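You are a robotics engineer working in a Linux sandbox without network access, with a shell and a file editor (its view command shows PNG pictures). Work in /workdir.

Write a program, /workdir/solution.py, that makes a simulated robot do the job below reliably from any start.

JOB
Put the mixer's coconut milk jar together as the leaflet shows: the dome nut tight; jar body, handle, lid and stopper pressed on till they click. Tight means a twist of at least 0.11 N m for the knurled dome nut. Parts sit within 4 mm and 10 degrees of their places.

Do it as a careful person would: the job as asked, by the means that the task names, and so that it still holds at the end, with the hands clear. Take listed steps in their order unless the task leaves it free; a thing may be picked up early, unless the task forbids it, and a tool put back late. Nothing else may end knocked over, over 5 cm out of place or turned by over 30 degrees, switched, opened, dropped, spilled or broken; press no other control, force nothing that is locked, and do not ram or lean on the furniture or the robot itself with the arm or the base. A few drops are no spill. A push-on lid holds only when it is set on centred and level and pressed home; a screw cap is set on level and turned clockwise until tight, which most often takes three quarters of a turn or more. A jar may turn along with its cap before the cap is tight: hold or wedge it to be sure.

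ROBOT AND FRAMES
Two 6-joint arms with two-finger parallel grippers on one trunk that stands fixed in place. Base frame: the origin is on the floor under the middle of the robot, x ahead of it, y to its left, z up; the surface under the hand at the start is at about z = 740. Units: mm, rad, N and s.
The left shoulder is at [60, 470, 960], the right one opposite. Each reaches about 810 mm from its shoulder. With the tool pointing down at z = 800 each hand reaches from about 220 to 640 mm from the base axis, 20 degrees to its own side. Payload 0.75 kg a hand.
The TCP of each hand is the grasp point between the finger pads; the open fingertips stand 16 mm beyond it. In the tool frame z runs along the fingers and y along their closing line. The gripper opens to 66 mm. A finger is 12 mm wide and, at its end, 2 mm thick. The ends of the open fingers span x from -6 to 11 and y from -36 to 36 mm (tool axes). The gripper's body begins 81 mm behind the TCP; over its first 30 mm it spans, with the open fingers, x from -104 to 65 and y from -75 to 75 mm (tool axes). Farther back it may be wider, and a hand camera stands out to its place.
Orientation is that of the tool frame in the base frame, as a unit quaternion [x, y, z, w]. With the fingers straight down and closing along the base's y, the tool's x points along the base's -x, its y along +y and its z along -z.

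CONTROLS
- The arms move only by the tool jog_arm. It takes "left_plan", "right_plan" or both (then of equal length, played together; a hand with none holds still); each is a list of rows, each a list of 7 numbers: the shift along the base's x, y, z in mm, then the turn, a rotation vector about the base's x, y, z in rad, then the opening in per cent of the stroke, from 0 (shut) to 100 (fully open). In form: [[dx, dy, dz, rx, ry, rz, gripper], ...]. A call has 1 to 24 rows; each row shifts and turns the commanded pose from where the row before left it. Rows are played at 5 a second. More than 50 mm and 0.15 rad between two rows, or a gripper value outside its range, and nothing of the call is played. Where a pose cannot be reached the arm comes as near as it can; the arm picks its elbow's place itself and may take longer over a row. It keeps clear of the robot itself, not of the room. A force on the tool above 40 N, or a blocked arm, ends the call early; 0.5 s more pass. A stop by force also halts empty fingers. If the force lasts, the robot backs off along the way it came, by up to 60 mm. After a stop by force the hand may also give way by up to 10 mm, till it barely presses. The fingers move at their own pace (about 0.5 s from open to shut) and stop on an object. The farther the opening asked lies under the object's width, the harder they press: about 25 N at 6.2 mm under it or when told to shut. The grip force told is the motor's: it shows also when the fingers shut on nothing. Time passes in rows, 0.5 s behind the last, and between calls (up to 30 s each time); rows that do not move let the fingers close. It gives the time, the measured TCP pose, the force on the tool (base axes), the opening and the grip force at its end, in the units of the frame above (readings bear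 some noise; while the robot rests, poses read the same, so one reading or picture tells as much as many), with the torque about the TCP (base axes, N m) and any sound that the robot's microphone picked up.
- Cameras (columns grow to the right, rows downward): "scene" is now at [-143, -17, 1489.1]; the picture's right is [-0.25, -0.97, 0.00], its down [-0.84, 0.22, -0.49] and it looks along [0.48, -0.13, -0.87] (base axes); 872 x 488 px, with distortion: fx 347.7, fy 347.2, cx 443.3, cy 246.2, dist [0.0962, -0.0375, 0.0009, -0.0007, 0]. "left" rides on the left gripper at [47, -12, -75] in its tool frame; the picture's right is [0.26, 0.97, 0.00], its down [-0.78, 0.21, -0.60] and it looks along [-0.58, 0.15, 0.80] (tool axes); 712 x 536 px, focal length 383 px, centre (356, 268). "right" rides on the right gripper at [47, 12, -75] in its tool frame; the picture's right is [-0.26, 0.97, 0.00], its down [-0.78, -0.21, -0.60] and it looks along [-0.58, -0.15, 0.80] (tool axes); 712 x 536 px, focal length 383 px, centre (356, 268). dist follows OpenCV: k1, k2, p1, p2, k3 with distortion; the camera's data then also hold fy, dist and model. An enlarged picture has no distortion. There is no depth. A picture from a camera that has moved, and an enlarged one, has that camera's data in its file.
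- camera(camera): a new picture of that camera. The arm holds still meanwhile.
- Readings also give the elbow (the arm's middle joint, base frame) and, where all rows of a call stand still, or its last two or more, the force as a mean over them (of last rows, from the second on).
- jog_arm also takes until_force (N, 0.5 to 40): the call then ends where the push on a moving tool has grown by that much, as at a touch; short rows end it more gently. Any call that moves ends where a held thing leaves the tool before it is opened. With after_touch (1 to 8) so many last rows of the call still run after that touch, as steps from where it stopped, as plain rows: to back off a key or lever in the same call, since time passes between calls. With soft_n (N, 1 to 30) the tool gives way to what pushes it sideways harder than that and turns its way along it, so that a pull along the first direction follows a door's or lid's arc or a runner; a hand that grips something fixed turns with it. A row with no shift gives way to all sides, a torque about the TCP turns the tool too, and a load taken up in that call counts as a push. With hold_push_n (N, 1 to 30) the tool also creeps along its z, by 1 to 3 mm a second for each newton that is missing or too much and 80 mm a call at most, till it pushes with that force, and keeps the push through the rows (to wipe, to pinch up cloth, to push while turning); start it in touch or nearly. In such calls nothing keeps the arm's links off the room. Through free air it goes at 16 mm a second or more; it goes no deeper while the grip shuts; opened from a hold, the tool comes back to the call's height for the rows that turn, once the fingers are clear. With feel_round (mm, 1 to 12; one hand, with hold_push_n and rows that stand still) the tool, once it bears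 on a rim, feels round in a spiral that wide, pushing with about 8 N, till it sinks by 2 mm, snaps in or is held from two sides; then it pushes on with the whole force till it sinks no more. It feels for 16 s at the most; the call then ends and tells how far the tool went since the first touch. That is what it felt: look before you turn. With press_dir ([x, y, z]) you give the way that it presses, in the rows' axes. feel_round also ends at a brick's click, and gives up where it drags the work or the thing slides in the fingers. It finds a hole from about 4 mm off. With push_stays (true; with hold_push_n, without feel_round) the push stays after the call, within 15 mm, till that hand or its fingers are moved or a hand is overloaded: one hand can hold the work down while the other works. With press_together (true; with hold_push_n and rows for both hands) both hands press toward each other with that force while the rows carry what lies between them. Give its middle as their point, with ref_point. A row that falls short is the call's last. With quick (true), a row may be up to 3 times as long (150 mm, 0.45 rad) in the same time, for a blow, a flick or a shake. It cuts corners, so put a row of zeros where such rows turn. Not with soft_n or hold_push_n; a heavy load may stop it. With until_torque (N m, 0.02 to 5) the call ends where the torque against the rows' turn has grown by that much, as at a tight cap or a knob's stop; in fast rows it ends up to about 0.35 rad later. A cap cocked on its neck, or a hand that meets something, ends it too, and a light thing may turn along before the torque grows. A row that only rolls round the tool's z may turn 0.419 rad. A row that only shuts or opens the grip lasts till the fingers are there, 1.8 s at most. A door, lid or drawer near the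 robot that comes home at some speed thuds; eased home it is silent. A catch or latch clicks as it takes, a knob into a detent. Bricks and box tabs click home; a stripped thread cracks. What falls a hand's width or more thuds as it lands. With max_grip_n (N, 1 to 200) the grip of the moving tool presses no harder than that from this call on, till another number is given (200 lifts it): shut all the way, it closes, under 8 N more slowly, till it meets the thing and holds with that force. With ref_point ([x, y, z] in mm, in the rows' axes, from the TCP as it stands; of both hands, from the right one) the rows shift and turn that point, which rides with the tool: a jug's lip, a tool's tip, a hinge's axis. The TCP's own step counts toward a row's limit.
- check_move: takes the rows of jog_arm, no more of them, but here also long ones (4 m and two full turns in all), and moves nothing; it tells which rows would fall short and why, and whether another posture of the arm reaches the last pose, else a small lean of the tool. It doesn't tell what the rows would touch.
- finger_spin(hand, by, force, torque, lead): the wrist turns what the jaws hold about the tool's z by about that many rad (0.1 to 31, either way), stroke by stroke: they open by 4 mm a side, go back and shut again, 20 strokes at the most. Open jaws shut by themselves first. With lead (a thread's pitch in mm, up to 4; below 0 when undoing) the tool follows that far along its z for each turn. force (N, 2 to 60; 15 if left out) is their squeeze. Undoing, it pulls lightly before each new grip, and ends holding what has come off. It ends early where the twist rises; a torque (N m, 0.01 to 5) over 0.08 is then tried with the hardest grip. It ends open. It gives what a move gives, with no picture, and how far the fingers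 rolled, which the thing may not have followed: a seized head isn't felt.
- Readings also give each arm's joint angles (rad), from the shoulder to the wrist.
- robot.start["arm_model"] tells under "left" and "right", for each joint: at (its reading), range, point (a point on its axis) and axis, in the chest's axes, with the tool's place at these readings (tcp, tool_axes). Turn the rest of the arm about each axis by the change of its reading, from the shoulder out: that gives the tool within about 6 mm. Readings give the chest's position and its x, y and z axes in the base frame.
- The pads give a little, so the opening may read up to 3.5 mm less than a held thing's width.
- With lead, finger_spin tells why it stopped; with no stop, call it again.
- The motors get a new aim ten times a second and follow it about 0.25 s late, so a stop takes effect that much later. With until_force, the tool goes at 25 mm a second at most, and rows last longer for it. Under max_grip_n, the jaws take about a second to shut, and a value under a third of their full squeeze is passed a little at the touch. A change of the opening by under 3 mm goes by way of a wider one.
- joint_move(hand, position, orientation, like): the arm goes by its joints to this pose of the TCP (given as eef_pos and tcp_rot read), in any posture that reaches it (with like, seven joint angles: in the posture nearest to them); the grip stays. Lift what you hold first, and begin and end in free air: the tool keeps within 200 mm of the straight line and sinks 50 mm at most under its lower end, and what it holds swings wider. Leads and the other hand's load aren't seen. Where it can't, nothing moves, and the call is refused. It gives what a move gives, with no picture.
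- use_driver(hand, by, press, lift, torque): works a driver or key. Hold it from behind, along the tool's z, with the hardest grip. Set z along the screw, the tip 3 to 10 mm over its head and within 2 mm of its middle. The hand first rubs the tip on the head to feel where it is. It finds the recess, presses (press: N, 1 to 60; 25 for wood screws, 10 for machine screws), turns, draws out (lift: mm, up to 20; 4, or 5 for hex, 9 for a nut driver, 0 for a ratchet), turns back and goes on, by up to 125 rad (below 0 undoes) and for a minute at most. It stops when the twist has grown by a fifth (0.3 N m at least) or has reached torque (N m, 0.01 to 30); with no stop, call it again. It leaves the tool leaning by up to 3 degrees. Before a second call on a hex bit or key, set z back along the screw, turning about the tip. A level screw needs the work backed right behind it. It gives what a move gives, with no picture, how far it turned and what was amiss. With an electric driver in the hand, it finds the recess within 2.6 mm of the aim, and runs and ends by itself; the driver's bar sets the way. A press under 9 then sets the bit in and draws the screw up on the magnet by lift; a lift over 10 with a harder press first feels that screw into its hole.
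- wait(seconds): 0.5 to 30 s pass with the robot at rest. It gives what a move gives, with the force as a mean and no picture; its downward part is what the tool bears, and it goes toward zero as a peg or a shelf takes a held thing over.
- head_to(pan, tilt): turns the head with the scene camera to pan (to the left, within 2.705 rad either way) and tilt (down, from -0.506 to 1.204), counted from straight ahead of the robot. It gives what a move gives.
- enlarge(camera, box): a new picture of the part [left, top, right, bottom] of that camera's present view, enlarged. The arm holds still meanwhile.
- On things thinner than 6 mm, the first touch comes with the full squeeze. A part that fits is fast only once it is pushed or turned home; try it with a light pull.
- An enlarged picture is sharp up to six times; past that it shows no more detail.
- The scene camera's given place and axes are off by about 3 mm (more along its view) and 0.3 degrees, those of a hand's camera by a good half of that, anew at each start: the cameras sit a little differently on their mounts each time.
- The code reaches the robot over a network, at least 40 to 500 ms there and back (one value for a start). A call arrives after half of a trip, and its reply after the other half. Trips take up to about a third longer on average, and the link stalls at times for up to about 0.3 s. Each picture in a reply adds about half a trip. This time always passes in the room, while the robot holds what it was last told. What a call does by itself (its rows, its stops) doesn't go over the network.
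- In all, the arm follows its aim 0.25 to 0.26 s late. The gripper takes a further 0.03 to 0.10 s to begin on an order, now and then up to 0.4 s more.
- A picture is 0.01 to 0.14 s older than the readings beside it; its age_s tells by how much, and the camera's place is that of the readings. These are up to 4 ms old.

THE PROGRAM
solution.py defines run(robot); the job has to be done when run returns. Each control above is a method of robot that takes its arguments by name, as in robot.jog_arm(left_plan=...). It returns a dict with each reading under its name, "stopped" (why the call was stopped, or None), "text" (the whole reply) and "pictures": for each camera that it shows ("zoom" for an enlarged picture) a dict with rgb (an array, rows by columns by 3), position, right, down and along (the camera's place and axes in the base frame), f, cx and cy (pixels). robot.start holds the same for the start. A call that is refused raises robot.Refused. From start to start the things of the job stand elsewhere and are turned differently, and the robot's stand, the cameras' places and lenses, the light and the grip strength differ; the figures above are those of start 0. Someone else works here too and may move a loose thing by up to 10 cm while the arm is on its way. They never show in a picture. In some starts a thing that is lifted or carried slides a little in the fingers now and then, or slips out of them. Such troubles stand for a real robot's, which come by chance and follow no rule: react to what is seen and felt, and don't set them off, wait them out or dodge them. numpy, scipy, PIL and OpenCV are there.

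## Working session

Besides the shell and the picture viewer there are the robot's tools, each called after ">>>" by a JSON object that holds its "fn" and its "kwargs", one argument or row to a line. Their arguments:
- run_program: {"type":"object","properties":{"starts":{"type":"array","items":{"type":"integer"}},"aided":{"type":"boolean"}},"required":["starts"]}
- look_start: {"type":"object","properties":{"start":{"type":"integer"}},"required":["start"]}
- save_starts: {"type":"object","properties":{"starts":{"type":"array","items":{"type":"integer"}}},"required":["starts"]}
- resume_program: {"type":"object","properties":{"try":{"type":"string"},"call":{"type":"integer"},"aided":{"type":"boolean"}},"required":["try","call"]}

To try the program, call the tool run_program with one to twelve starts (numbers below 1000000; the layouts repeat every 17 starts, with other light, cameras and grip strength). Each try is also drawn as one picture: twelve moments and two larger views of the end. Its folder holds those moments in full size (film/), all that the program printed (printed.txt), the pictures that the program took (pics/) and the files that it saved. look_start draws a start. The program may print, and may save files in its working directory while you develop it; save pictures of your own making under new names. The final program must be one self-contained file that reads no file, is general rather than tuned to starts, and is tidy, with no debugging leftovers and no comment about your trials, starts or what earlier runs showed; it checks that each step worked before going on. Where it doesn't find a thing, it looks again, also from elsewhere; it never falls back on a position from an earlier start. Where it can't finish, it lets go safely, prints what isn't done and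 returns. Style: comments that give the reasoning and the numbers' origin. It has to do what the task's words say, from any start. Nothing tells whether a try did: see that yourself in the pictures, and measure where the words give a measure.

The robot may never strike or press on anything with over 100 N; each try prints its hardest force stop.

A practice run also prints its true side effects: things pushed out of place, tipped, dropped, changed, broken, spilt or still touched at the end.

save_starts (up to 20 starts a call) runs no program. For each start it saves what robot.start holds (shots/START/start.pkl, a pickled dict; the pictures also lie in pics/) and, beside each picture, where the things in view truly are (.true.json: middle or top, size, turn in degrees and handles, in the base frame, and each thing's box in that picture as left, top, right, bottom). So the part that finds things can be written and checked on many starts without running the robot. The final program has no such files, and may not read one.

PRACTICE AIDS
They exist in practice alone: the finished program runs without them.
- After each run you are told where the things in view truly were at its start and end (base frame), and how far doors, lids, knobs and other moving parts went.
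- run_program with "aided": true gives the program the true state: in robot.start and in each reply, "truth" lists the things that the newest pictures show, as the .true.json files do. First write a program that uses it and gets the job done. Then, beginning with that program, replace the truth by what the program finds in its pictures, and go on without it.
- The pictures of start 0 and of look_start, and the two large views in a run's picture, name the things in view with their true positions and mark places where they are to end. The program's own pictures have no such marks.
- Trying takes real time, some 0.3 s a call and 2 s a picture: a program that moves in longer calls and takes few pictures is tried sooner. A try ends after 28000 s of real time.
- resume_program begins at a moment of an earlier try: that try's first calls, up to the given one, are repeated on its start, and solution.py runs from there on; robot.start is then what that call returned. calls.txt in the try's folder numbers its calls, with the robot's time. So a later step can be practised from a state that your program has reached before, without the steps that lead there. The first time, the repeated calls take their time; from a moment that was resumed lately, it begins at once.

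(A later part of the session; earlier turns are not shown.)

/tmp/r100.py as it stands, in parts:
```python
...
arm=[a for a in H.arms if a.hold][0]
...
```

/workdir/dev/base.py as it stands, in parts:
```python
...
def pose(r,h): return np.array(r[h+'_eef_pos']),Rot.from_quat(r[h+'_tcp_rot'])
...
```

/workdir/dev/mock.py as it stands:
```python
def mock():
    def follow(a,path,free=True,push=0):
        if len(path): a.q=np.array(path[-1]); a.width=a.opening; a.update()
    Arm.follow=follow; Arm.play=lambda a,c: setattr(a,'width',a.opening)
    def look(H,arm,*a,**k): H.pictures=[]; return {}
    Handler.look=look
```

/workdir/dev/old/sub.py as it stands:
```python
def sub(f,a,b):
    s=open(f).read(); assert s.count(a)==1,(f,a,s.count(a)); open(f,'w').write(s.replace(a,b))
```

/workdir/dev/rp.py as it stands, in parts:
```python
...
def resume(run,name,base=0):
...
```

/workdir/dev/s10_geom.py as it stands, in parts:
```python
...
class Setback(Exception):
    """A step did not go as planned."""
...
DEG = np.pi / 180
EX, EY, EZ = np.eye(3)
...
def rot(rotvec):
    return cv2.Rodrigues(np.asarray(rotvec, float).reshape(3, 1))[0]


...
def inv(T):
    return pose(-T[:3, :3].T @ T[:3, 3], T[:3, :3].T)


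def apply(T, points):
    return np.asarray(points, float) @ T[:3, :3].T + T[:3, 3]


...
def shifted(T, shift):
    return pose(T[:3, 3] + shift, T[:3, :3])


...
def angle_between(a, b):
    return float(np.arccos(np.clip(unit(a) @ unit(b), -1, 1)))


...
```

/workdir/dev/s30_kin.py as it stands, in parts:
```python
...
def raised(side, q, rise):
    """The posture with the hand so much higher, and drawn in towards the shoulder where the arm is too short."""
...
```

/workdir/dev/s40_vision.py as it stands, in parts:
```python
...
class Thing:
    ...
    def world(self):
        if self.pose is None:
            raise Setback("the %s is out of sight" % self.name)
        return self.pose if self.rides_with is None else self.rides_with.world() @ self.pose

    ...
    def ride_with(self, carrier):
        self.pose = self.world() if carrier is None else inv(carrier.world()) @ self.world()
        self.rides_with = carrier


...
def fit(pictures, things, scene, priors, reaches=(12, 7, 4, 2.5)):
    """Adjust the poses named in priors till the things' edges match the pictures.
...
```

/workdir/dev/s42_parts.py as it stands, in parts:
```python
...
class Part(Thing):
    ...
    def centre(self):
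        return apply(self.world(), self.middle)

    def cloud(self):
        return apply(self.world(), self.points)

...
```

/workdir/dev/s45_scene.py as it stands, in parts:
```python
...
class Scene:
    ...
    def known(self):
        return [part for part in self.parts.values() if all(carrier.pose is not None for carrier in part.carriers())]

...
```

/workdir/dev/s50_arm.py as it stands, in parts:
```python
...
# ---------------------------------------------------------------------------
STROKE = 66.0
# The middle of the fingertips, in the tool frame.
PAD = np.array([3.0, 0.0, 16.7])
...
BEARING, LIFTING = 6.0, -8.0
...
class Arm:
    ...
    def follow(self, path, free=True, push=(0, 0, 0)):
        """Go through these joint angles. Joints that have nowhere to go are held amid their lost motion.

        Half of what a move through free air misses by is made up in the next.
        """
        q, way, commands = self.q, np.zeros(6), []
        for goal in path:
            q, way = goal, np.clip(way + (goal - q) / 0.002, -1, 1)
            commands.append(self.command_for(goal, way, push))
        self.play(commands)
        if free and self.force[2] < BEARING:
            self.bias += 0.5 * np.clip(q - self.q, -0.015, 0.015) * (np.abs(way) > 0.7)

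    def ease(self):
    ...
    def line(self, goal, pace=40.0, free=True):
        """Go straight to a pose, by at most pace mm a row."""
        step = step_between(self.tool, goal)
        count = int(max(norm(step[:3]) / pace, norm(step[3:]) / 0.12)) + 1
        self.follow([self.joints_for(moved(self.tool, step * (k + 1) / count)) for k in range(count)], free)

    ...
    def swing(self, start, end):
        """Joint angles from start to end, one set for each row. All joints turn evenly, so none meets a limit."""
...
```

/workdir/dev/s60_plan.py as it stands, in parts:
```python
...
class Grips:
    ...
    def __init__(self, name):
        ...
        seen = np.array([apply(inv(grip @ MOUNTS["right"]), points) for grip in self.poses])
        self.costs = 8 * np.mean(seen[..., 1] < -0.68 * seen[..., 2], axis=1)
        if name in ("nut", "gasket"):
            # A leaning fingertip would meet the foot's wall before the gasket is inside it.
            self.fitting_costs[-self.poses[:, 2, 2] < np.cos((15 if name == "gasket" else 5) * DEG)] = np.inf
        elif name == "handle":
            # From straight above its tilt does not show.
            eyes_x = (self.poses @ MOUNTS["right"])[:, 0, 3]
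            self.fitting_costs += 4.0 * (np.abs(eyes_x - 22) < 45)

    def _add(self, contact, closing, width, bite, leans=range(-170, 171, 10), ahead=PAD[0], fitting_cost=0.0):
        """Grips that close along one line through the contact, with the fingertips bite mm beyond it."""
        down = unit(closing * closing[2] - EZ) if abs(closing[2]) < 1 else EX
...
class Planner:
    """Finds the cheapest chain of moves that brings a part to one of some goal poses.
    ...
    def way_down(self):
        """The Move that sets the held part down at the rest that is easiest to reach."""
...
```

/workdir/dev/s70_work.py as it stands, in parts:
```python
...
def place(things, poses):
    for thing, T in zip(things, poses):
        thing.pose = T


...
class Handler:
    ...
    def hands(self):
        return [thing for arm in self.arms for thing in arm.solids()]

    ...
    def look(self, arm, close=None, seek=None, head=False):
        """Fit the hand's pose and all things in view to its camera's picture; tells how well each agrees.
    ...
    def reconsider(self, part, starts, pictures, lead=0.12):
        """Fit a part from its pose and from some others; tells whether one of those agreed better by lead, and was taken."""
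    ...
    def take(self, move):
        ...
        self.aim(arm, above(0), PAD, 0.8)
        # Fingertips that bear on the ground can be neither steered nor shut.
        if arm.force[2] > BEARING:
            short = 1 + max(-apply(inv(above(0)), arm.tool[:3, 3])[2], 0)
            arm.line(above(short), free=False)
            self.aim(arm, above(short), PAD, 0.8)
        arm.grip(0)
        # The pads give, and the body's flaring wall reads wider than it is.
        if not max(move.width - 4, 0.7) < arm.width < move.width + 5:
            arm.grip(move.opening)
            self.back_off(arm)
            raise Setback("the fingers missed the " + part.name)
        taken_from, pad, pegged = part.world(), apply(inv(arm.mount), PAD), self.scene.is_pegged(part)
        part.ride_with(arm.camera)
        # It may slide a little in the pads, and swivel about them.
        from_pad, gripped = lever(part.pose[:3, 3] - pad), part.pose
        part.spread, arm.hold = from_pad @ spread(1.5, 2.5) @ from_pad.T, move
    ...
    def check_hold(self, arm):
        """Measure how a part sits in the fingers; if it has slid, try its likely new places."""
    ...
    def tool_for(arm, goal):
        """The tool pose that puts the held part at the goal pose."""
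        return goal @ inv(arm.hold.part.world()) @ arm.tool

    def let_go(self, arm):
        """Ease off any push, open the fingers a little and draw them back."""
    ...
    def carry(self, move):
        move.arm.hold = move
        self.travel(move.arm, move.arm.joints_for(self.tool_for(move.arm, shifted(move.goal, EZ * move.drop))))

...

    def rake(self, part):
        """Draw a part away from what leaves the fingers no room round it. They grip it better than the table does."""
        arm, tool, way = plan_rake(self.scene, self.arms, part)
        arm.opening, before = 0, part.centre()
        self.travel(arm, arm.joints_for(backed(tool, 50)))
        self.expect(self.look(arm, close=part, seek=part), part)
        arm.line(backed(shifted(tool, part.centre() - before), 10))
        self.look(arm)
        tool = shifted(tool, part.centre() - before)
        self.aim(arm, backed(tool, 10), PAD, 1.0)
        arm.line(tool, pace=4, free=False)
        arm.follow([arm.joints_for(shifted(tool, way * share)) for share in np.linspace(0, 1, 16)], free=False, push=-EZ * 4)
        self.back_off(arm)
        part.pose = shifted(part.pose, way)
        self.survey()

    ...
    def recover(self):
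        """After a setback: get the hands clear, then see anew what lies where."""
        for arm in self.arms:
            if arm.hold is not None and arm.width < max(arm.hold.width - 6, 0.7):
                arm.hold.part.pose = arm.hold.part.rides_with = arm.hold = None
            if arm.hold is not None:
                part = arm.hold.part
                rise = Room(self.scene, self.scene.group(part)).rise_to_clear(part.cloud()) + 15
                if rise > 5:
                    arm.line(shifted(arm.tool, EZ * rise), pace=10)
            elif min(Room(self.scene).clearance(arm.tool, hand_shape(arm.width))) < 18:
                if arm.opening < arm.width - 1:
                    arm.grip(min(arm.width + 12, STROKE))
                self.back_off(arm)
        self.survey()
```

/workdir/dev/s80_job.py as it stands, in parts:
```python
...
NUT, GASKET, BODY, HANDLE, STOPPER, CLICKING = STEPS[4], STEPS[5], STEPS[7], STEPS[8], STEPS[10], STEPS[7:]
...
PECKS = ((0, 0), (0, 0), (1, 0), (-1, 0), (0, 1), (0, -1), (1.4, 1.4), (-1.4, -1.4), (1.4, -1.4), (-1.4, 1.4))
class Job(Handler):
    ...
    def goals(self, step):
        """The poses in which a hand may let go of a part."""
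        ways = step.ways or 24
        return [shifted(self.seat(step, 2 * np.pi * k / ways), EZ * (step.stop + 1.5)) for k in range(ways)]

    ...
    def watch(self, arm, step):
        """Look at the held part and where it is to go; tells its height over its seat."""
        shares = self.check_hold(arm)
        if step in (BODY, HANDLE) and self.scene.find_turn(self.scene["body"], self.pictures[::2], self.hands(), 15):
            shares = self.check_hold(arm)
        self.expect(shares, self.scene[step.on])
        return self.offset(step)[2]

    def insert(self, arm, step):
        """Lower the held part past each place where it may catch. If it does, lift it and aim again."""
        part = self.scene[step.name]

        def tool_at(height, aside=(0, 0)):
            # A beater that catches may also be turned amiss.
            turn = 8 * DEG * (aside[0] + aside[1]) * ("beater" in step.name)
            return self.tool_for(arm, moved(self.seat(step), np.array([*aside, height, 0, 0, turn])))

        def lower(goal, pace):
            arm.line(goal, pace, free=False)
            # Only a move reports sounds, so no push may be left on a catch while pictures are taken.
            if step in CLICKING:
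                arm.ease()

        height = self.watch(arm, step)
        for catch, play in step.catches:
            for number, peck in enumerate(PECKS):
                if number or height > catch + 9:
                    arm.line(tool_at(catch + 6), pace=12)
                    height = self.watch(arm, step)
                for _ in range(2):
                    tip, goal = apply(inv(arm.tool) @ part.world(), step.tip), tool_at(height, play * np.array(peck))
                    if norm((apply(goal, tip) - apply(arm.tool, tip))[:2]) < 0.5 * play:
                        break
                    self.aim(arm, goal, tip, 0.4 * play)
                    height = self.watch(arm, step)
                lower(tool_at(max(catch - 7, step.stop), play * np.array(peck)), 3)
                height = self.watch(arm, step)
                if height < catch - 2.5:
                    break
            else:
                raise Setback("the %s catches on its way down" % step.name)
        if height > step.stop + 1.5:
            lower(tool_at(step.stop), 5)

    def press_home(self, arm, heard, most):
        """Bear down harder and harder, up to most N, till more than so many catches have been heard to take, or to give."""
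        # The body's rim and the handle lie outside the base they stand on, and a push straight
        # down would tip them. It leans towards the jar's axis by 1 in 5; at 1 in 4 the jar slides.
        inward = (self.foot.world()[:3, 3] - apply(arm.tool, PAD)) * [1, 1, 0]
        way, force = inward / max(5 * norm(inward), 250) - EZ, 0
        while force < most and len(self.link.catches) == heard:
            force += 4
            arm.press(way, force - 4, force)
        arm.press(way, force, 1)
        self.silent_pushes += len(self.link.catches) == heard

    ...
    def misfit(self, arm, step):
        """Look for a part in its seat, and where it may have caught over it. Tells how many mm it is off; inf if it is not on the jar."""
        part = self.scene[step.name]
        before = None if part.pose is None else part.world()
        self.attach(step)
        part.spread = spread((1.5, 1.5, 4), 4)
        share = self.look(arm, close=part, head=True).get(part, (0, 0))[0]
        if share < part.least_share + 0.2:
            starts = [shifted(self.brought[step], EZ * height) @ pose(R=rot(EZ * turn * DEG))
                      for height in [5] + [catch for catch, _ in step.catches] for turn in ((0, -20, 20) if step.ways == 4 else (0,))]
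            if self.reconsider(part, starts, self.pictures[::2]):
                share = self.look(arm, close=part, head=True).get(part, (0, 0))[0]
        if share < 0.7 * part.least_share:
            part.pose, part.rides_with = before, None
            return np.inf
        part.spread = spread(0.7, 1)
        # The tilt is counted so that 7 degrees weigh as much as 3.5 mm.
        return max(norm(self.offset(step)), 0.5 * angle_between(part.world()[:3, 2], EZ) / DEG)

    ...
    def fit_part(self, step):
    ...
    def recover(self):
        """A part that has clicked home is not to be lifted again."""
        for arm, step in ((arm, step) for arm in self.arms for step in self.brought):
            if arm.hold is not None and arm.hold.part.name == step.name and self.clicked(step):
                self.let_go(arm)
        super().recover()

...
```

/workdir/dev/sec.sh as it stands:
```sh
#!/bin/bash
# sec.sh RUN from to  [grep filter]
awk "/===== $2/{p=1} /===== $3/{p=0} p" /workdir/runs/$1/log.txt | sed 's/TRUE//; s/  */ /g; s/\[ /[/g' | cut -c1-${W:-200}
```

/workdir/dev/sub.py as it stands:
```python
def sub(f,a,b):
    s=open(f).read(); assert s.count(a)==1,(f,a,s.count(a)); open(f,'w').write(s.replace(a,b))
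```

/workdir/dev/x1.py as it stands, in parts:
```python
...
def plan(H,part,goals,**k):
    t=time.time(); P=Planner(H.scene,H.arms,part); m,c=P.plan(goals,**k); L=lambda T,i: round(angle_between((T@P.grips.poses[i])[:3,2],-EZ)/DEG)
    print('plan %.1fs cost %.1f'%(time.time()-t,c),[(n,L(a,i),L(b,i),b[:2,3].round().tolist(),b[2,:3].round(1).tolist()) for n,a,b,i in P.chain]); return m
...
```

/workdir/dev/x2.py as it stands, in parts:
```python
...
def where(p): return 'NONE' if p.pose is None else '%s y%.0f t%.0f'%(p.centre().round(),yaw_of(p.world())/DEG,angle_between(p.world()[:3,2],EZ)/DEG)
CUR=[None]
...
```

```bash
cd /workdir/dev; mkdir -p old/c15; cp s[0-9][0-9]_*.py old/c15/; cat > /tmp/e.py <<'EOF'
from sub import sub
sub('s50_arm.py','''        Half of what a move through free air misses by is made up in the next.
''','''        Half of what a move through free air misses by is made up in the next, and all that a joint has crept from its place.
''')
sub('s50_arm.py','''            self.bias += 0.5 * np.clip(q - self.q, -0.015, 0.015) * (np.abs(way) > 0.7)
''','''            miss = np.clip(q - self.q, -0.015, 0.015)
            self.bias += miss * np.where(np.abs(way) > 0.7, 0.5, np.abs(miss) > 0.0015)
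''')
sub('s60_plan.py','''            self.fitting_costs += 4.0 * (np.abs(eyes_x - 22) < 45)
''','''            self.fitting_costs += 4.0 * (np.abs(eyes_x - 22) < 45)
            # Along its peg it is held far from its weight, and by little.
            self.costs += 4.0 * (self.widths == 31.5)
''')
sub('s70_work.py','''    def rake(self, part):
        """Draw''','''    def shed(self, arm):
        """A part has slid so far in the fingers that its pose is lost. Take it to hang low, and lower it till it is felt to bear."""
        part = arm.hold.part
        hanging = part.world()
        arm.follow(arm.swing(arm.q, raised(arm.side, arm.q, part.radius)))
        part.pose = inv(arm.camera.pose) @ hanging
        self.carry(Planner(self.scene, self.arms, part).way_down())
        landed = self.tool_for(arm, arm.hold.goal)
        for height in np.arange(arm.hold.drop, -part.radius, -5):
            if arm.force[2] < BEARING + 3:
                arm.line(shifted(landed, EZ * height), free=False)
        self.let_go(arm)
        part.pose = None

    def rake(self, part):
        """Draw''')
sub('s70_work.py','''            if arm.hold is not None and arm.width < max(arm.hold.width - 6, 0.7):
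''','''            if arm.hold is not None and arm.width < SHUT:
''')
sub('s70_work.py','''                    arm.line(shifted(arm.tool, EZ * rise), pace=10)
''','''                    arm.line(shifted(arm.tool, EZ * rise), pace=10)
                try:
                    self.check_hold(arm)
                except Setback:
                    self.shed(arm)
''')
sub('s70_work.py','max(move.width - 4, 0.7)','max(move.width - 4, SHUT)')
sub('s50_arm.py','''STROKE = 66.0
''','''# The widest opening, and the one under which the fingers hold nothing.
STROKE, SHUT = 66.0, 0.7
''')
sub('s80_job.py','''        height = self.watch(arm, step)
        for catch, play in step.catches:
            for number, peck in enumerate(PECKS):
''','''        # How far below a catch a part has to be seen. The handle tilts on its socket's rim, and then seems lower than it is.
        height, past = self.watch(arm, step), 5 if step is HANDLE else 2.5
        for catch, play in step.catches:
            for number, peck in enumerate(max(play, 1) * np.array(PECKS)):
''')
sub('s80_job.py','tool_at(height, play * np.array(peck))','tool_at(height, peck)')
sub('s80_job.py','''                lower(tool_at(max(catch - 7, step.stop), play * np.array(peck)), 3)
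                height = self.watch(arm, step)
                if height < catch - 2.5:
''','''                lower(tool_at(max(catch - 7, step.stop), peck), 3)
                height = self.watch(arm, step)
                if 2.5 < catch - height < past:
                    lower(tool_at(catch - 10, peck), 3)
                    height = self.watch(arm, step)
                if height < catch - past:
''')
sub('s80_job.py','''            if self.reconsider(part, starts, self.pictures[::2]):
                share = self.look(arm, close=part, head=True).get(part, (0, 0))[0]
        if share < 0.7 * part.least_share:
''','''            if step is HANDLE:
                # It can hang aslant on its socket's rim.
                starts += [start @ pose(step.tip, rot(EY * tilt * DEG)) @ pose(-step.tip) for start in starts for tilt in (25, 40, 55)]
            if self.reconsider(part, starts, self.pictures[::2]):
                share = self.look(arm, close=part, head=True).get(part, (0, 0))[0]
        # The handle stands free, so most of its edges must agree.
        if share < (0.55 if step is HANDLE else 0.7 * part.least_share):
''')
EOF
PYTHONPATH=. python3 /tmp/e.py; cat /tmp/r100.py; W=200 ./sec.sh 056_start100 handle END | head -50
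```

```text
exec(open('/workdir/dev/rp.py').read())
H=resume('056_start100','in_hand'); CUR[0]=HANDLE
arm=[a for a in H.arms if a.hold][0]
o=Arm.follow
f=lambda v:' '.join('%4.0f'%(1000*x) for x in v)
def fo(a,path,free=True,**k):
    q0=a.q; b=a.bias.copy(); o(a,path,free,**k); print(RB.count(),int(free),len(path),'want',f(path[-1]-q0),'| got',f(a.q-q0),'| bias',f(b),'F%.0f'%a.force[2])
Arm.follow=fo
try: H.insert(arm,HANDLE); H.let_go(arm)
except Exception as e: print(repr(e))
===== handle #558 t686
[cp hand call 558]
 L131 #560 r 0.8mm 0.2d | handle 0.95/77 2.3mm 0.7d 
 INSPECT L132 #563 7s handle [427. -8. 762.] y-146 t48 -> [427. -8. 763.] y-146 t48 handle [422, -3, 762] y-146.0 t48
 PLAN handle 1.3s cost 20.7 (r 221 12>1 [557. -372.][0.9 0. 0.5]) (r 17 59>0 [484. -244.])
 L133 #566 r 0.6mm 0.1d | body 0.54/23 0.2mm 0.1d | handle 0.91/209 1.5mm 1.7d 
 L134 #568 r 0.4mm 0.1d | handle 1.00/85 2.0mm 0.6d 
 L135 #571 r 0.3mm 0.1d | handle 0.94/110 1.0mm 0.6d 
 L136 #576 r 0.3mm 0.1d | body 0.80/40 0.1mm 0.3d | handle 0.90/258 1.9mm 1.9d 
 TOOK w21.0 q [0.92 0.83 1.11 -0.04 0.98 0.33] inhand [1.8 1.1 -1.1 -1.1 1.9 -0.5] [427. -8. 790.] y-142 t49 handle [423, -3, 791] y-146.0 t48
 L137 #581 r 1.0mm 0.2d | body 0.85/118 0.1mm 0.3d | handle 0.95/289 0.7mm 0.8d 
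 L138 #588 r 0.4mm 0.0d | handle 0.96/68 2.3mm 1.3d 
 INSPECT L139 #591 3s handle [551. -396. 765.] y89 t59 -> [551. -396. 767.] y88 t59 handle [550, -388, 767] y90.0 t59
 PLAN handle 0.9s cost 12.8 (r 17 59>0 [483. -243.])
 L140 #595 r 1.1mm 0.2d | body 0.54/18 0.0mm 0.0d | handle 0.91/208 2.0mm 1.9d 
 L141 #597 r 0.6mm 0.3d | body 0.53/16 0.0mm 0.1d | handle 0.84/69 1.6mm 0.8d 
 L142 #601 r 0.3mm 0.2d | body 0.52/17 0.0mm 0.1d | handle 0.86/79 0.7mm 0.5d 
 L143 #606 r 1.0mm 0.1d | body 0.85/122 0.1mm 0.2d | handle 0.98/245 3.7mm 2.3d 
 TOOK w18.8 q [-0.27 0.9 1.35 0.99 1.4 -2.28] inhand [-3.7 1.2 0.8 -1.2 -1.6 -0.1] [551. -393. 792.] y87 t59 handle [550, -388, 793] y88.0 t59
 INSERT q [0.48 0.45 1.35 0.04 1.33 1.98]
[cp in_hand call 608]
 L144 #611 r 1.5mm 0.2d | body 0.83/301 0.3mm 0.2d | handle 0.90/242 0.9mm 0.2d off [-0.2 4.2 53.4] rot [-0.1 -0.9 -0.1] r body [477, -183, 831] y-87.0 t0 | handle [480, -257, 890] y-88.0 t0
 L145 #615 r 0.3mm 0.1d | body 0.81/298 0.2mm 0.1d | handle 0.92/228 0.7mm 0.3d off [-1.3 0.9 23.2] rot [-0. -0.1 0. ] r body [477, -183, 831] y-87.0 t0 | handle [480, -261, 859] y-87.0 t1
 L146 #620 r 0.2mm 0.0d | body 0.81/294 0.2mm 0.1d | handle 0.87/217 0.9mm 0.7d off [0.5 0.1 22.6] rot [-0. -1. 0.3] r body [477, -183, 831] y-87.0 t0 | handle [481, -261, 859] y-87.0 t1
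 L147 #627 r 0.1mm 0.0d | body 0.82/297 0.1mm 0.0d | handle 0.89/221 0.2mm 0.1d off [0.5 0. 25. ] rot [-0.1 -0.8 -0.1] r body [477, -183, 831] y-87.0 t0 | handle [481, -261, 861] y-88.0 t1
 L148 #632 r 0.1mm 0.0d | body 0.79/276 0.1mm 0.1d | handle 0.89/208 0.6mm 0.5d off [2.2 1.3 16.5] rot [-0.1 -0.1 -0.6] r body [477, -183, 831] y-87.0 t0 | handle [483, -261, 853] y-87.0 t1
 L149 #636 r 0.6mm 0.1d | body 0.84/302 0.2mm 0.1d | handle 0.89/220 0.8mm 0.6d off [2. -0. 27.5] rot [-0.1 -0.8 0.7] r body [477, -183, 831] y-87.0 t0 | handle [483, -261, 864] y-87.0 t1
 L150 #643 r 0.3mm 0.1d | body 0.82/306 0.1mm 0.2d | handle 0.90/227 0.9mm 0.6d off [-0. 0.1 26.9] rot [0.2 0.4 -0.2] r body [477, -183, 831] y-87.0 t0 | handle [481, -261, 863] y-87.0 t2
 L151 #648 r 0.1mm 0.1d | body 0.80/273 0.0mm 0.2d | handle 0.88/207 0.4mm 0.4d off [5.7 2.7 20.3] rot [0.1 -0.4 -0.1] r body [477, -183, 831] y-87.0 t0 | handle [487, -259, 856] y-87.0 t1
 L152 #652 r 0.3mm 0.1d | body 0.81/297 0.1mm 0.2d | handle 0.91/214 0.4mm 0.3d off [0.9 1.6 24.6] rot [0.4 -0.4 -0.3] r body [477, -183, 831] y-87.0 t0 | handle [483, -260, 860] y-87.0 t1
 L153 #659 r 0.1mm 0.1d | body 0.79/304 0.1mm 0.1d | handle 0.91/215 0.1mm 0.1d off [3. 0.9 25.8] rot [0.1 -0.5 0.5] r body [477, -183, 831] y-87.0 t0 | handle [484, -261, 862] y-87.0 t1
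 L154 #666 r 0.1mm 0.0d | body 0.82/300 0.1mm 0.1d | handle 0.90/225 0.4mm 0.2d off [1. 0.2 27.6] rot [-0.1 -0.1 -0.4] r body [477, -183, 831] y-87.0 t0 | handle [482, -261, 864] y-87.0 t1
 L155 #671 r 0.3mm 0.1d | body 0.81/272 0.1mm 0.1d | handle 0.88/208 0.5mm 0.6d off [1.8 1.2 16.8] rot [-0.2 -0.1 -1.5] r body [478, -183, 831] y-86.0 t0 | handle [485, -261, 853] y-87.0 t1
 L156 #675 r 0.2mm 0.2d | body 0.83/301 0.2mm 0.1d | handle 0.90/222 1.0mm 0.8d off [-0. 0.4 24. ] rot [0.1 -0.7 0.5] r body [478, -183, 831] y-86.0 t0 | handle [483, -261, 860] y-85.0 t1
 L157 #682 r 0.2mm 0.1d | body 0.83/304 0.2mm 0.1d | handle 0.89/229 0.5mm 0.4d off [-0.2 -0.2 26.6] rot [0.2 -0.2 -0.1] r body [478, -183, 831] y-86.0 t0 | handle [483, -262, 862] y-86.0 t2
 L158 #689 r 0.1mm 0.0d | body 0.83/305 0.0mm 0.0d | handle 0.89/232 0.2mm 0.2d off [-0. 0. 27.6] rot [0.4 -0.1 -0.2] r body [478, -183, 831] y-86.0 t0 | handle [483, -262, 863] y-86.0 t2
 L159 #694 r 0.1mm 0.1d | body 0.81/272 0.2mm 0.2d | handle 0.87/206 0.4mm 0.4d off [1. 0.5 15.3] rot [-0. 0.1 -0.2] r body [478, -183, 831] y-86.0 t0 | handle [484, -262, 851] y-86.0 t1
 L160 #703 r 0.4mm 0.2d | body 0.79/258 0.2mm 0.6d | handle 0.42/269 2.1mm 3.3d off [-0.2 -0.2 -1.9] rot [0.4 -2.1 3.1] r body [479, -183, 831] y-84.0 t0 | handle [490, -248, 844] y-83.0 t50
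 MISFIT 2.5
 L161 #707 r 0.2mm 0.0d | body 0.80/229 0.1mm 0.2d | handle 0.21/186 0.1mm 0.3d off [0.5 0.4 2.3] rot [-0.2 -0. 0.3] r body [479, -183, 831] y-84.0 t0 | handle [490, -248, 844] y-83.0 t50
SETBACK #707 the handle is not where it was @ ['fit_part', 'push_home', 'hover', 'expect']
RECOVER #707
SURVEY L162 #714 foot [480. -179. 779.] y93 t0; lid [452. 256. 767.] y0 t0; stoppe [402. -97. 756.] y-0 t0; small [470. -358. 754.] y-93 t0; large [495. 126. 788.] y-89 t0; leafle [787. -200. 873.] y-
===== handle #714 t841
 L163 #716 r 0.6mm 0.2d | body 0.70/137 0.4mm 0.3d | handle 0.28/34 0.1mm 0.3d off [1.6 0.2 2.3] rot [-0.1 0.2 0.7] r body [479, -183, 831] y-84.0 t0 | handle [490, -248, 844] y-83.0 t50
 INSPECT L164 #719 11s foot [481. -179. 779.] y93 t0 -> [480. -180. 779.] y95 t0 r foot [478, -173, 779] y4.0 t0
 L165 #722 r 0.4mm 0.2d | body 0.68/321 0.1mm 0.4d | handle 0.31/219 2.5mm 1.8d off [1.2 -0.2 -2. ] rot [0.7 0.9 -0.8] r body [479, -183, 831] y-84.0 t0 | handle [490, -248, 844] y-83.0 t50
 MISFIT 3.2
 L166 #725 r 0.1mm 0.1d | body 0.68/320 0.1mm 0.1d | handle 0.30/215 2.3mm 1.5d off [1.2 -0.3 -1.8] rot [0.6 0.8 -0.7] r body [479, -183, 831] y-84.0 t0 | handle [490, -248, 844] y-83.0 t50
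 MISFIT 2.4
```

```bash
cd /workdir/dev; cat > /tmp/r100b.py <<'EOF'
exec(open('/workdir/dev/rp.py').read())
import re,textwrap
src=open('/workdir/dev/old/c15/s80_job.py').read()
exec(textwrap.dedent(src[src.index('    def insert'):src.index('    def press_home')]))
H=resume('056_start100','in_hand'); CUR[0]=HANDLE
arm=[a for a in H.arms if a.hold][0]
insert(H,arm,HANDLE); H.let_go(arm)
o=H.reconsider
def rc(part,*a,**k):
    r=o(part,*a,**k); print('reconsider',r,part.centre(),angle_between(part.world()[:3,2],EZ)/DEG, fit(H.pictures[::2],[part],H.scene.known()+H.hands(),{part:(part.pose,part.spread)},(4,3))[0].values())
    T=part.world(); part.ride_with(None)
    print([(m.arm.name,m.index,m.final) for m in Planner(H.scene,H.arms,part).plan(H.goals(HANDLE))[0]])
    raise SystemExit
H.reconsider=rc
print(H.misfit(arm,HANDLE))
EOF
OMP_NUM_THREADS=1 RP=/tmp/rp1 python3 /tmp/r100b.py 2>&1 | tail -5 & cat mock.py; W=170 ./sec.sh 056_start96 handle END | head -16; wait
```

```text
def mock():
    def follow(a,path,free=True,push=0):
        if len(path): a.q=np.array(path[-1]); a.width=a.opening; a.update()
    Arm.follow=follow; Arm.play=lambda a,c: setattr(a,'width',a.opening)
    def look(H,arm,*a,**k): H.pictures=[]; return {}
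    Handler.look=look
===== handle #564 t786
[cp hand call 564]
 L133 #567 l 1.0mm 0.2d | body 0.78/43 0.0mm 0.1d | handle 0.90/85 1.8mm 1.4d 
 INSPECT L134 #570 6s handle [424. 5. 751.] y117 t85 -> [424. 7. 752.] y119 t84 handle [425, 7, 753] y118.0 t84
 PLAN handle 1.5s cost 27.2 (l 74 26>40 [479. 178.][0. 1. 0.]) (l 114 10>35 [354. 30.] AIR) (r 17 45>0 [395. -122.])
 L135 #573 l 1.1mm 0.4d | body 0.36/85 0.4mm 0.5d | handle 0.78/322 1.2mm 1.2d 
 L136 #575 l 0.9mm 0.2d | body 0.36/13 0.0mm 0.0d | handle 0.84/115 0.9mm 1.0d 
 L137 #577 l 0.5mm 0.2d | body 0.09/7 0.0mm 0.0d | handle 0.93/125 2.0mm 1.1d 
 L138 #583 l 0.7mm 0.1d | body 0.68/126 0.3mm 0.5d | handle 0.84/311 2.1mm 1.1d 
 TOOK w30.9 q [0.87 0.85 1.25 -0.02 0.58 -0.21] inhand [0.5 0.7 1.9 -0.7 1.4 -0.5] [427. 5. 777.] y119 t83 handle [426, 8, 778] y119.0 t83
 L139 #587 l 1.6mm 0.2d | handle 0.08/274 0.6mm 0.4d 
SETBACK #587 the handle is not where it was @ ['fit_part', 'put_on', 'fetch', 'set_down', 'check_hold', 'expect']
RECOVER #587
SURVEY L140 #594 foot [459. -125. 779.] y-1 t0; handle NONE; lid [352. 330. 766.] y-9 t11; stoppe [607. -244. 755.] y12 t119; small [431. -361. 753.] y-80 t0; large [438.
===== handle #594 t826
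 L141 #596 r 1.9mm 0.3d | body 0.77/64 0.1mm 0.2d 
reconsider True [ 486.76 -251.02  845.83] 53.42209911692577 dict_values([(np.float64(0.5450470357942164), np.float64(104.5))])
[('right', np.int64(17), np.True_)]
```

```bash
cd /workdir/dev; cat > /tmp/e.py <<'EOF'
from sub import sub
sub('s80_job.py','''        # The handle stands free, so most of its edges must agree.
        if share < (0.55 if step is HANDLE else 0.7 * part.least_share):
''','''        tilt = angle_between(part.world()[:3, 2], EZ) / DEG
        # In its seat the handle stands free, so most of its edges must agree.
        if share < (0.55 if step is HANDLE and tilt < 15 else 0.7 * part.least_share):
''')
sub('s80_job.py','0.5 * angle_between(part.world()[:3, 2], EZ) / DEG)','0.5 * tilt)')
sub('s80_job.py','rot(EY * tilt * DEG)) @ pose(-step.tip) for start in starts for tilt in','rot(EY * lean * DEG)) @ pose(-step.tip) for start in starts for lean in')
EOF
PYTHONPATH=. python3 /tmp/e.py; cat > /tmp/r96.py <<'EOF'
exec(open('/workdir/dev/rp.py').read())
exec(open('/workdir/dev/mock.py').read())
H=resume('056_start96','hand'); CUR[0]=HANDLE
try: H.fit_part(HANDLE)
except Setback as e: print(e)
mock()
arm=[a for a in H.arms if a.hold][0]
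o=Arm.follow
def fo(a,path,free=True,**k):
    o(a,path,free,**k); a.width=13; print(a.name,len(path),apply(a.tool,PAD).round(),'lean %.0f'%(angle_between(a.tool[:3,2],-EZ)/DEG), a.hold and a.hold.part.cloud()[:,2].min().round())
Arm.follow=fo
def ch(a): raise Setback('x')
H.check_hold=ch; H.survey=lambda:None
H.recover()
EOF
OMP_NUM_THREADS=1 RP=/tmp/rp1 python3 /tmp/r96.py 2>&1 | tail -32
```

```text
the handle is not where it was
left 3 [549. 170. 853.] lean 43 843.0
left 4 [525.  82. 836.] lean 42 778.0
left 1 [525.  82. 836.] lean 42 778.0
left 2 [525. 102. 859.] lean 42 None
left 2 [525. 102. 899.] lean 42 None
```

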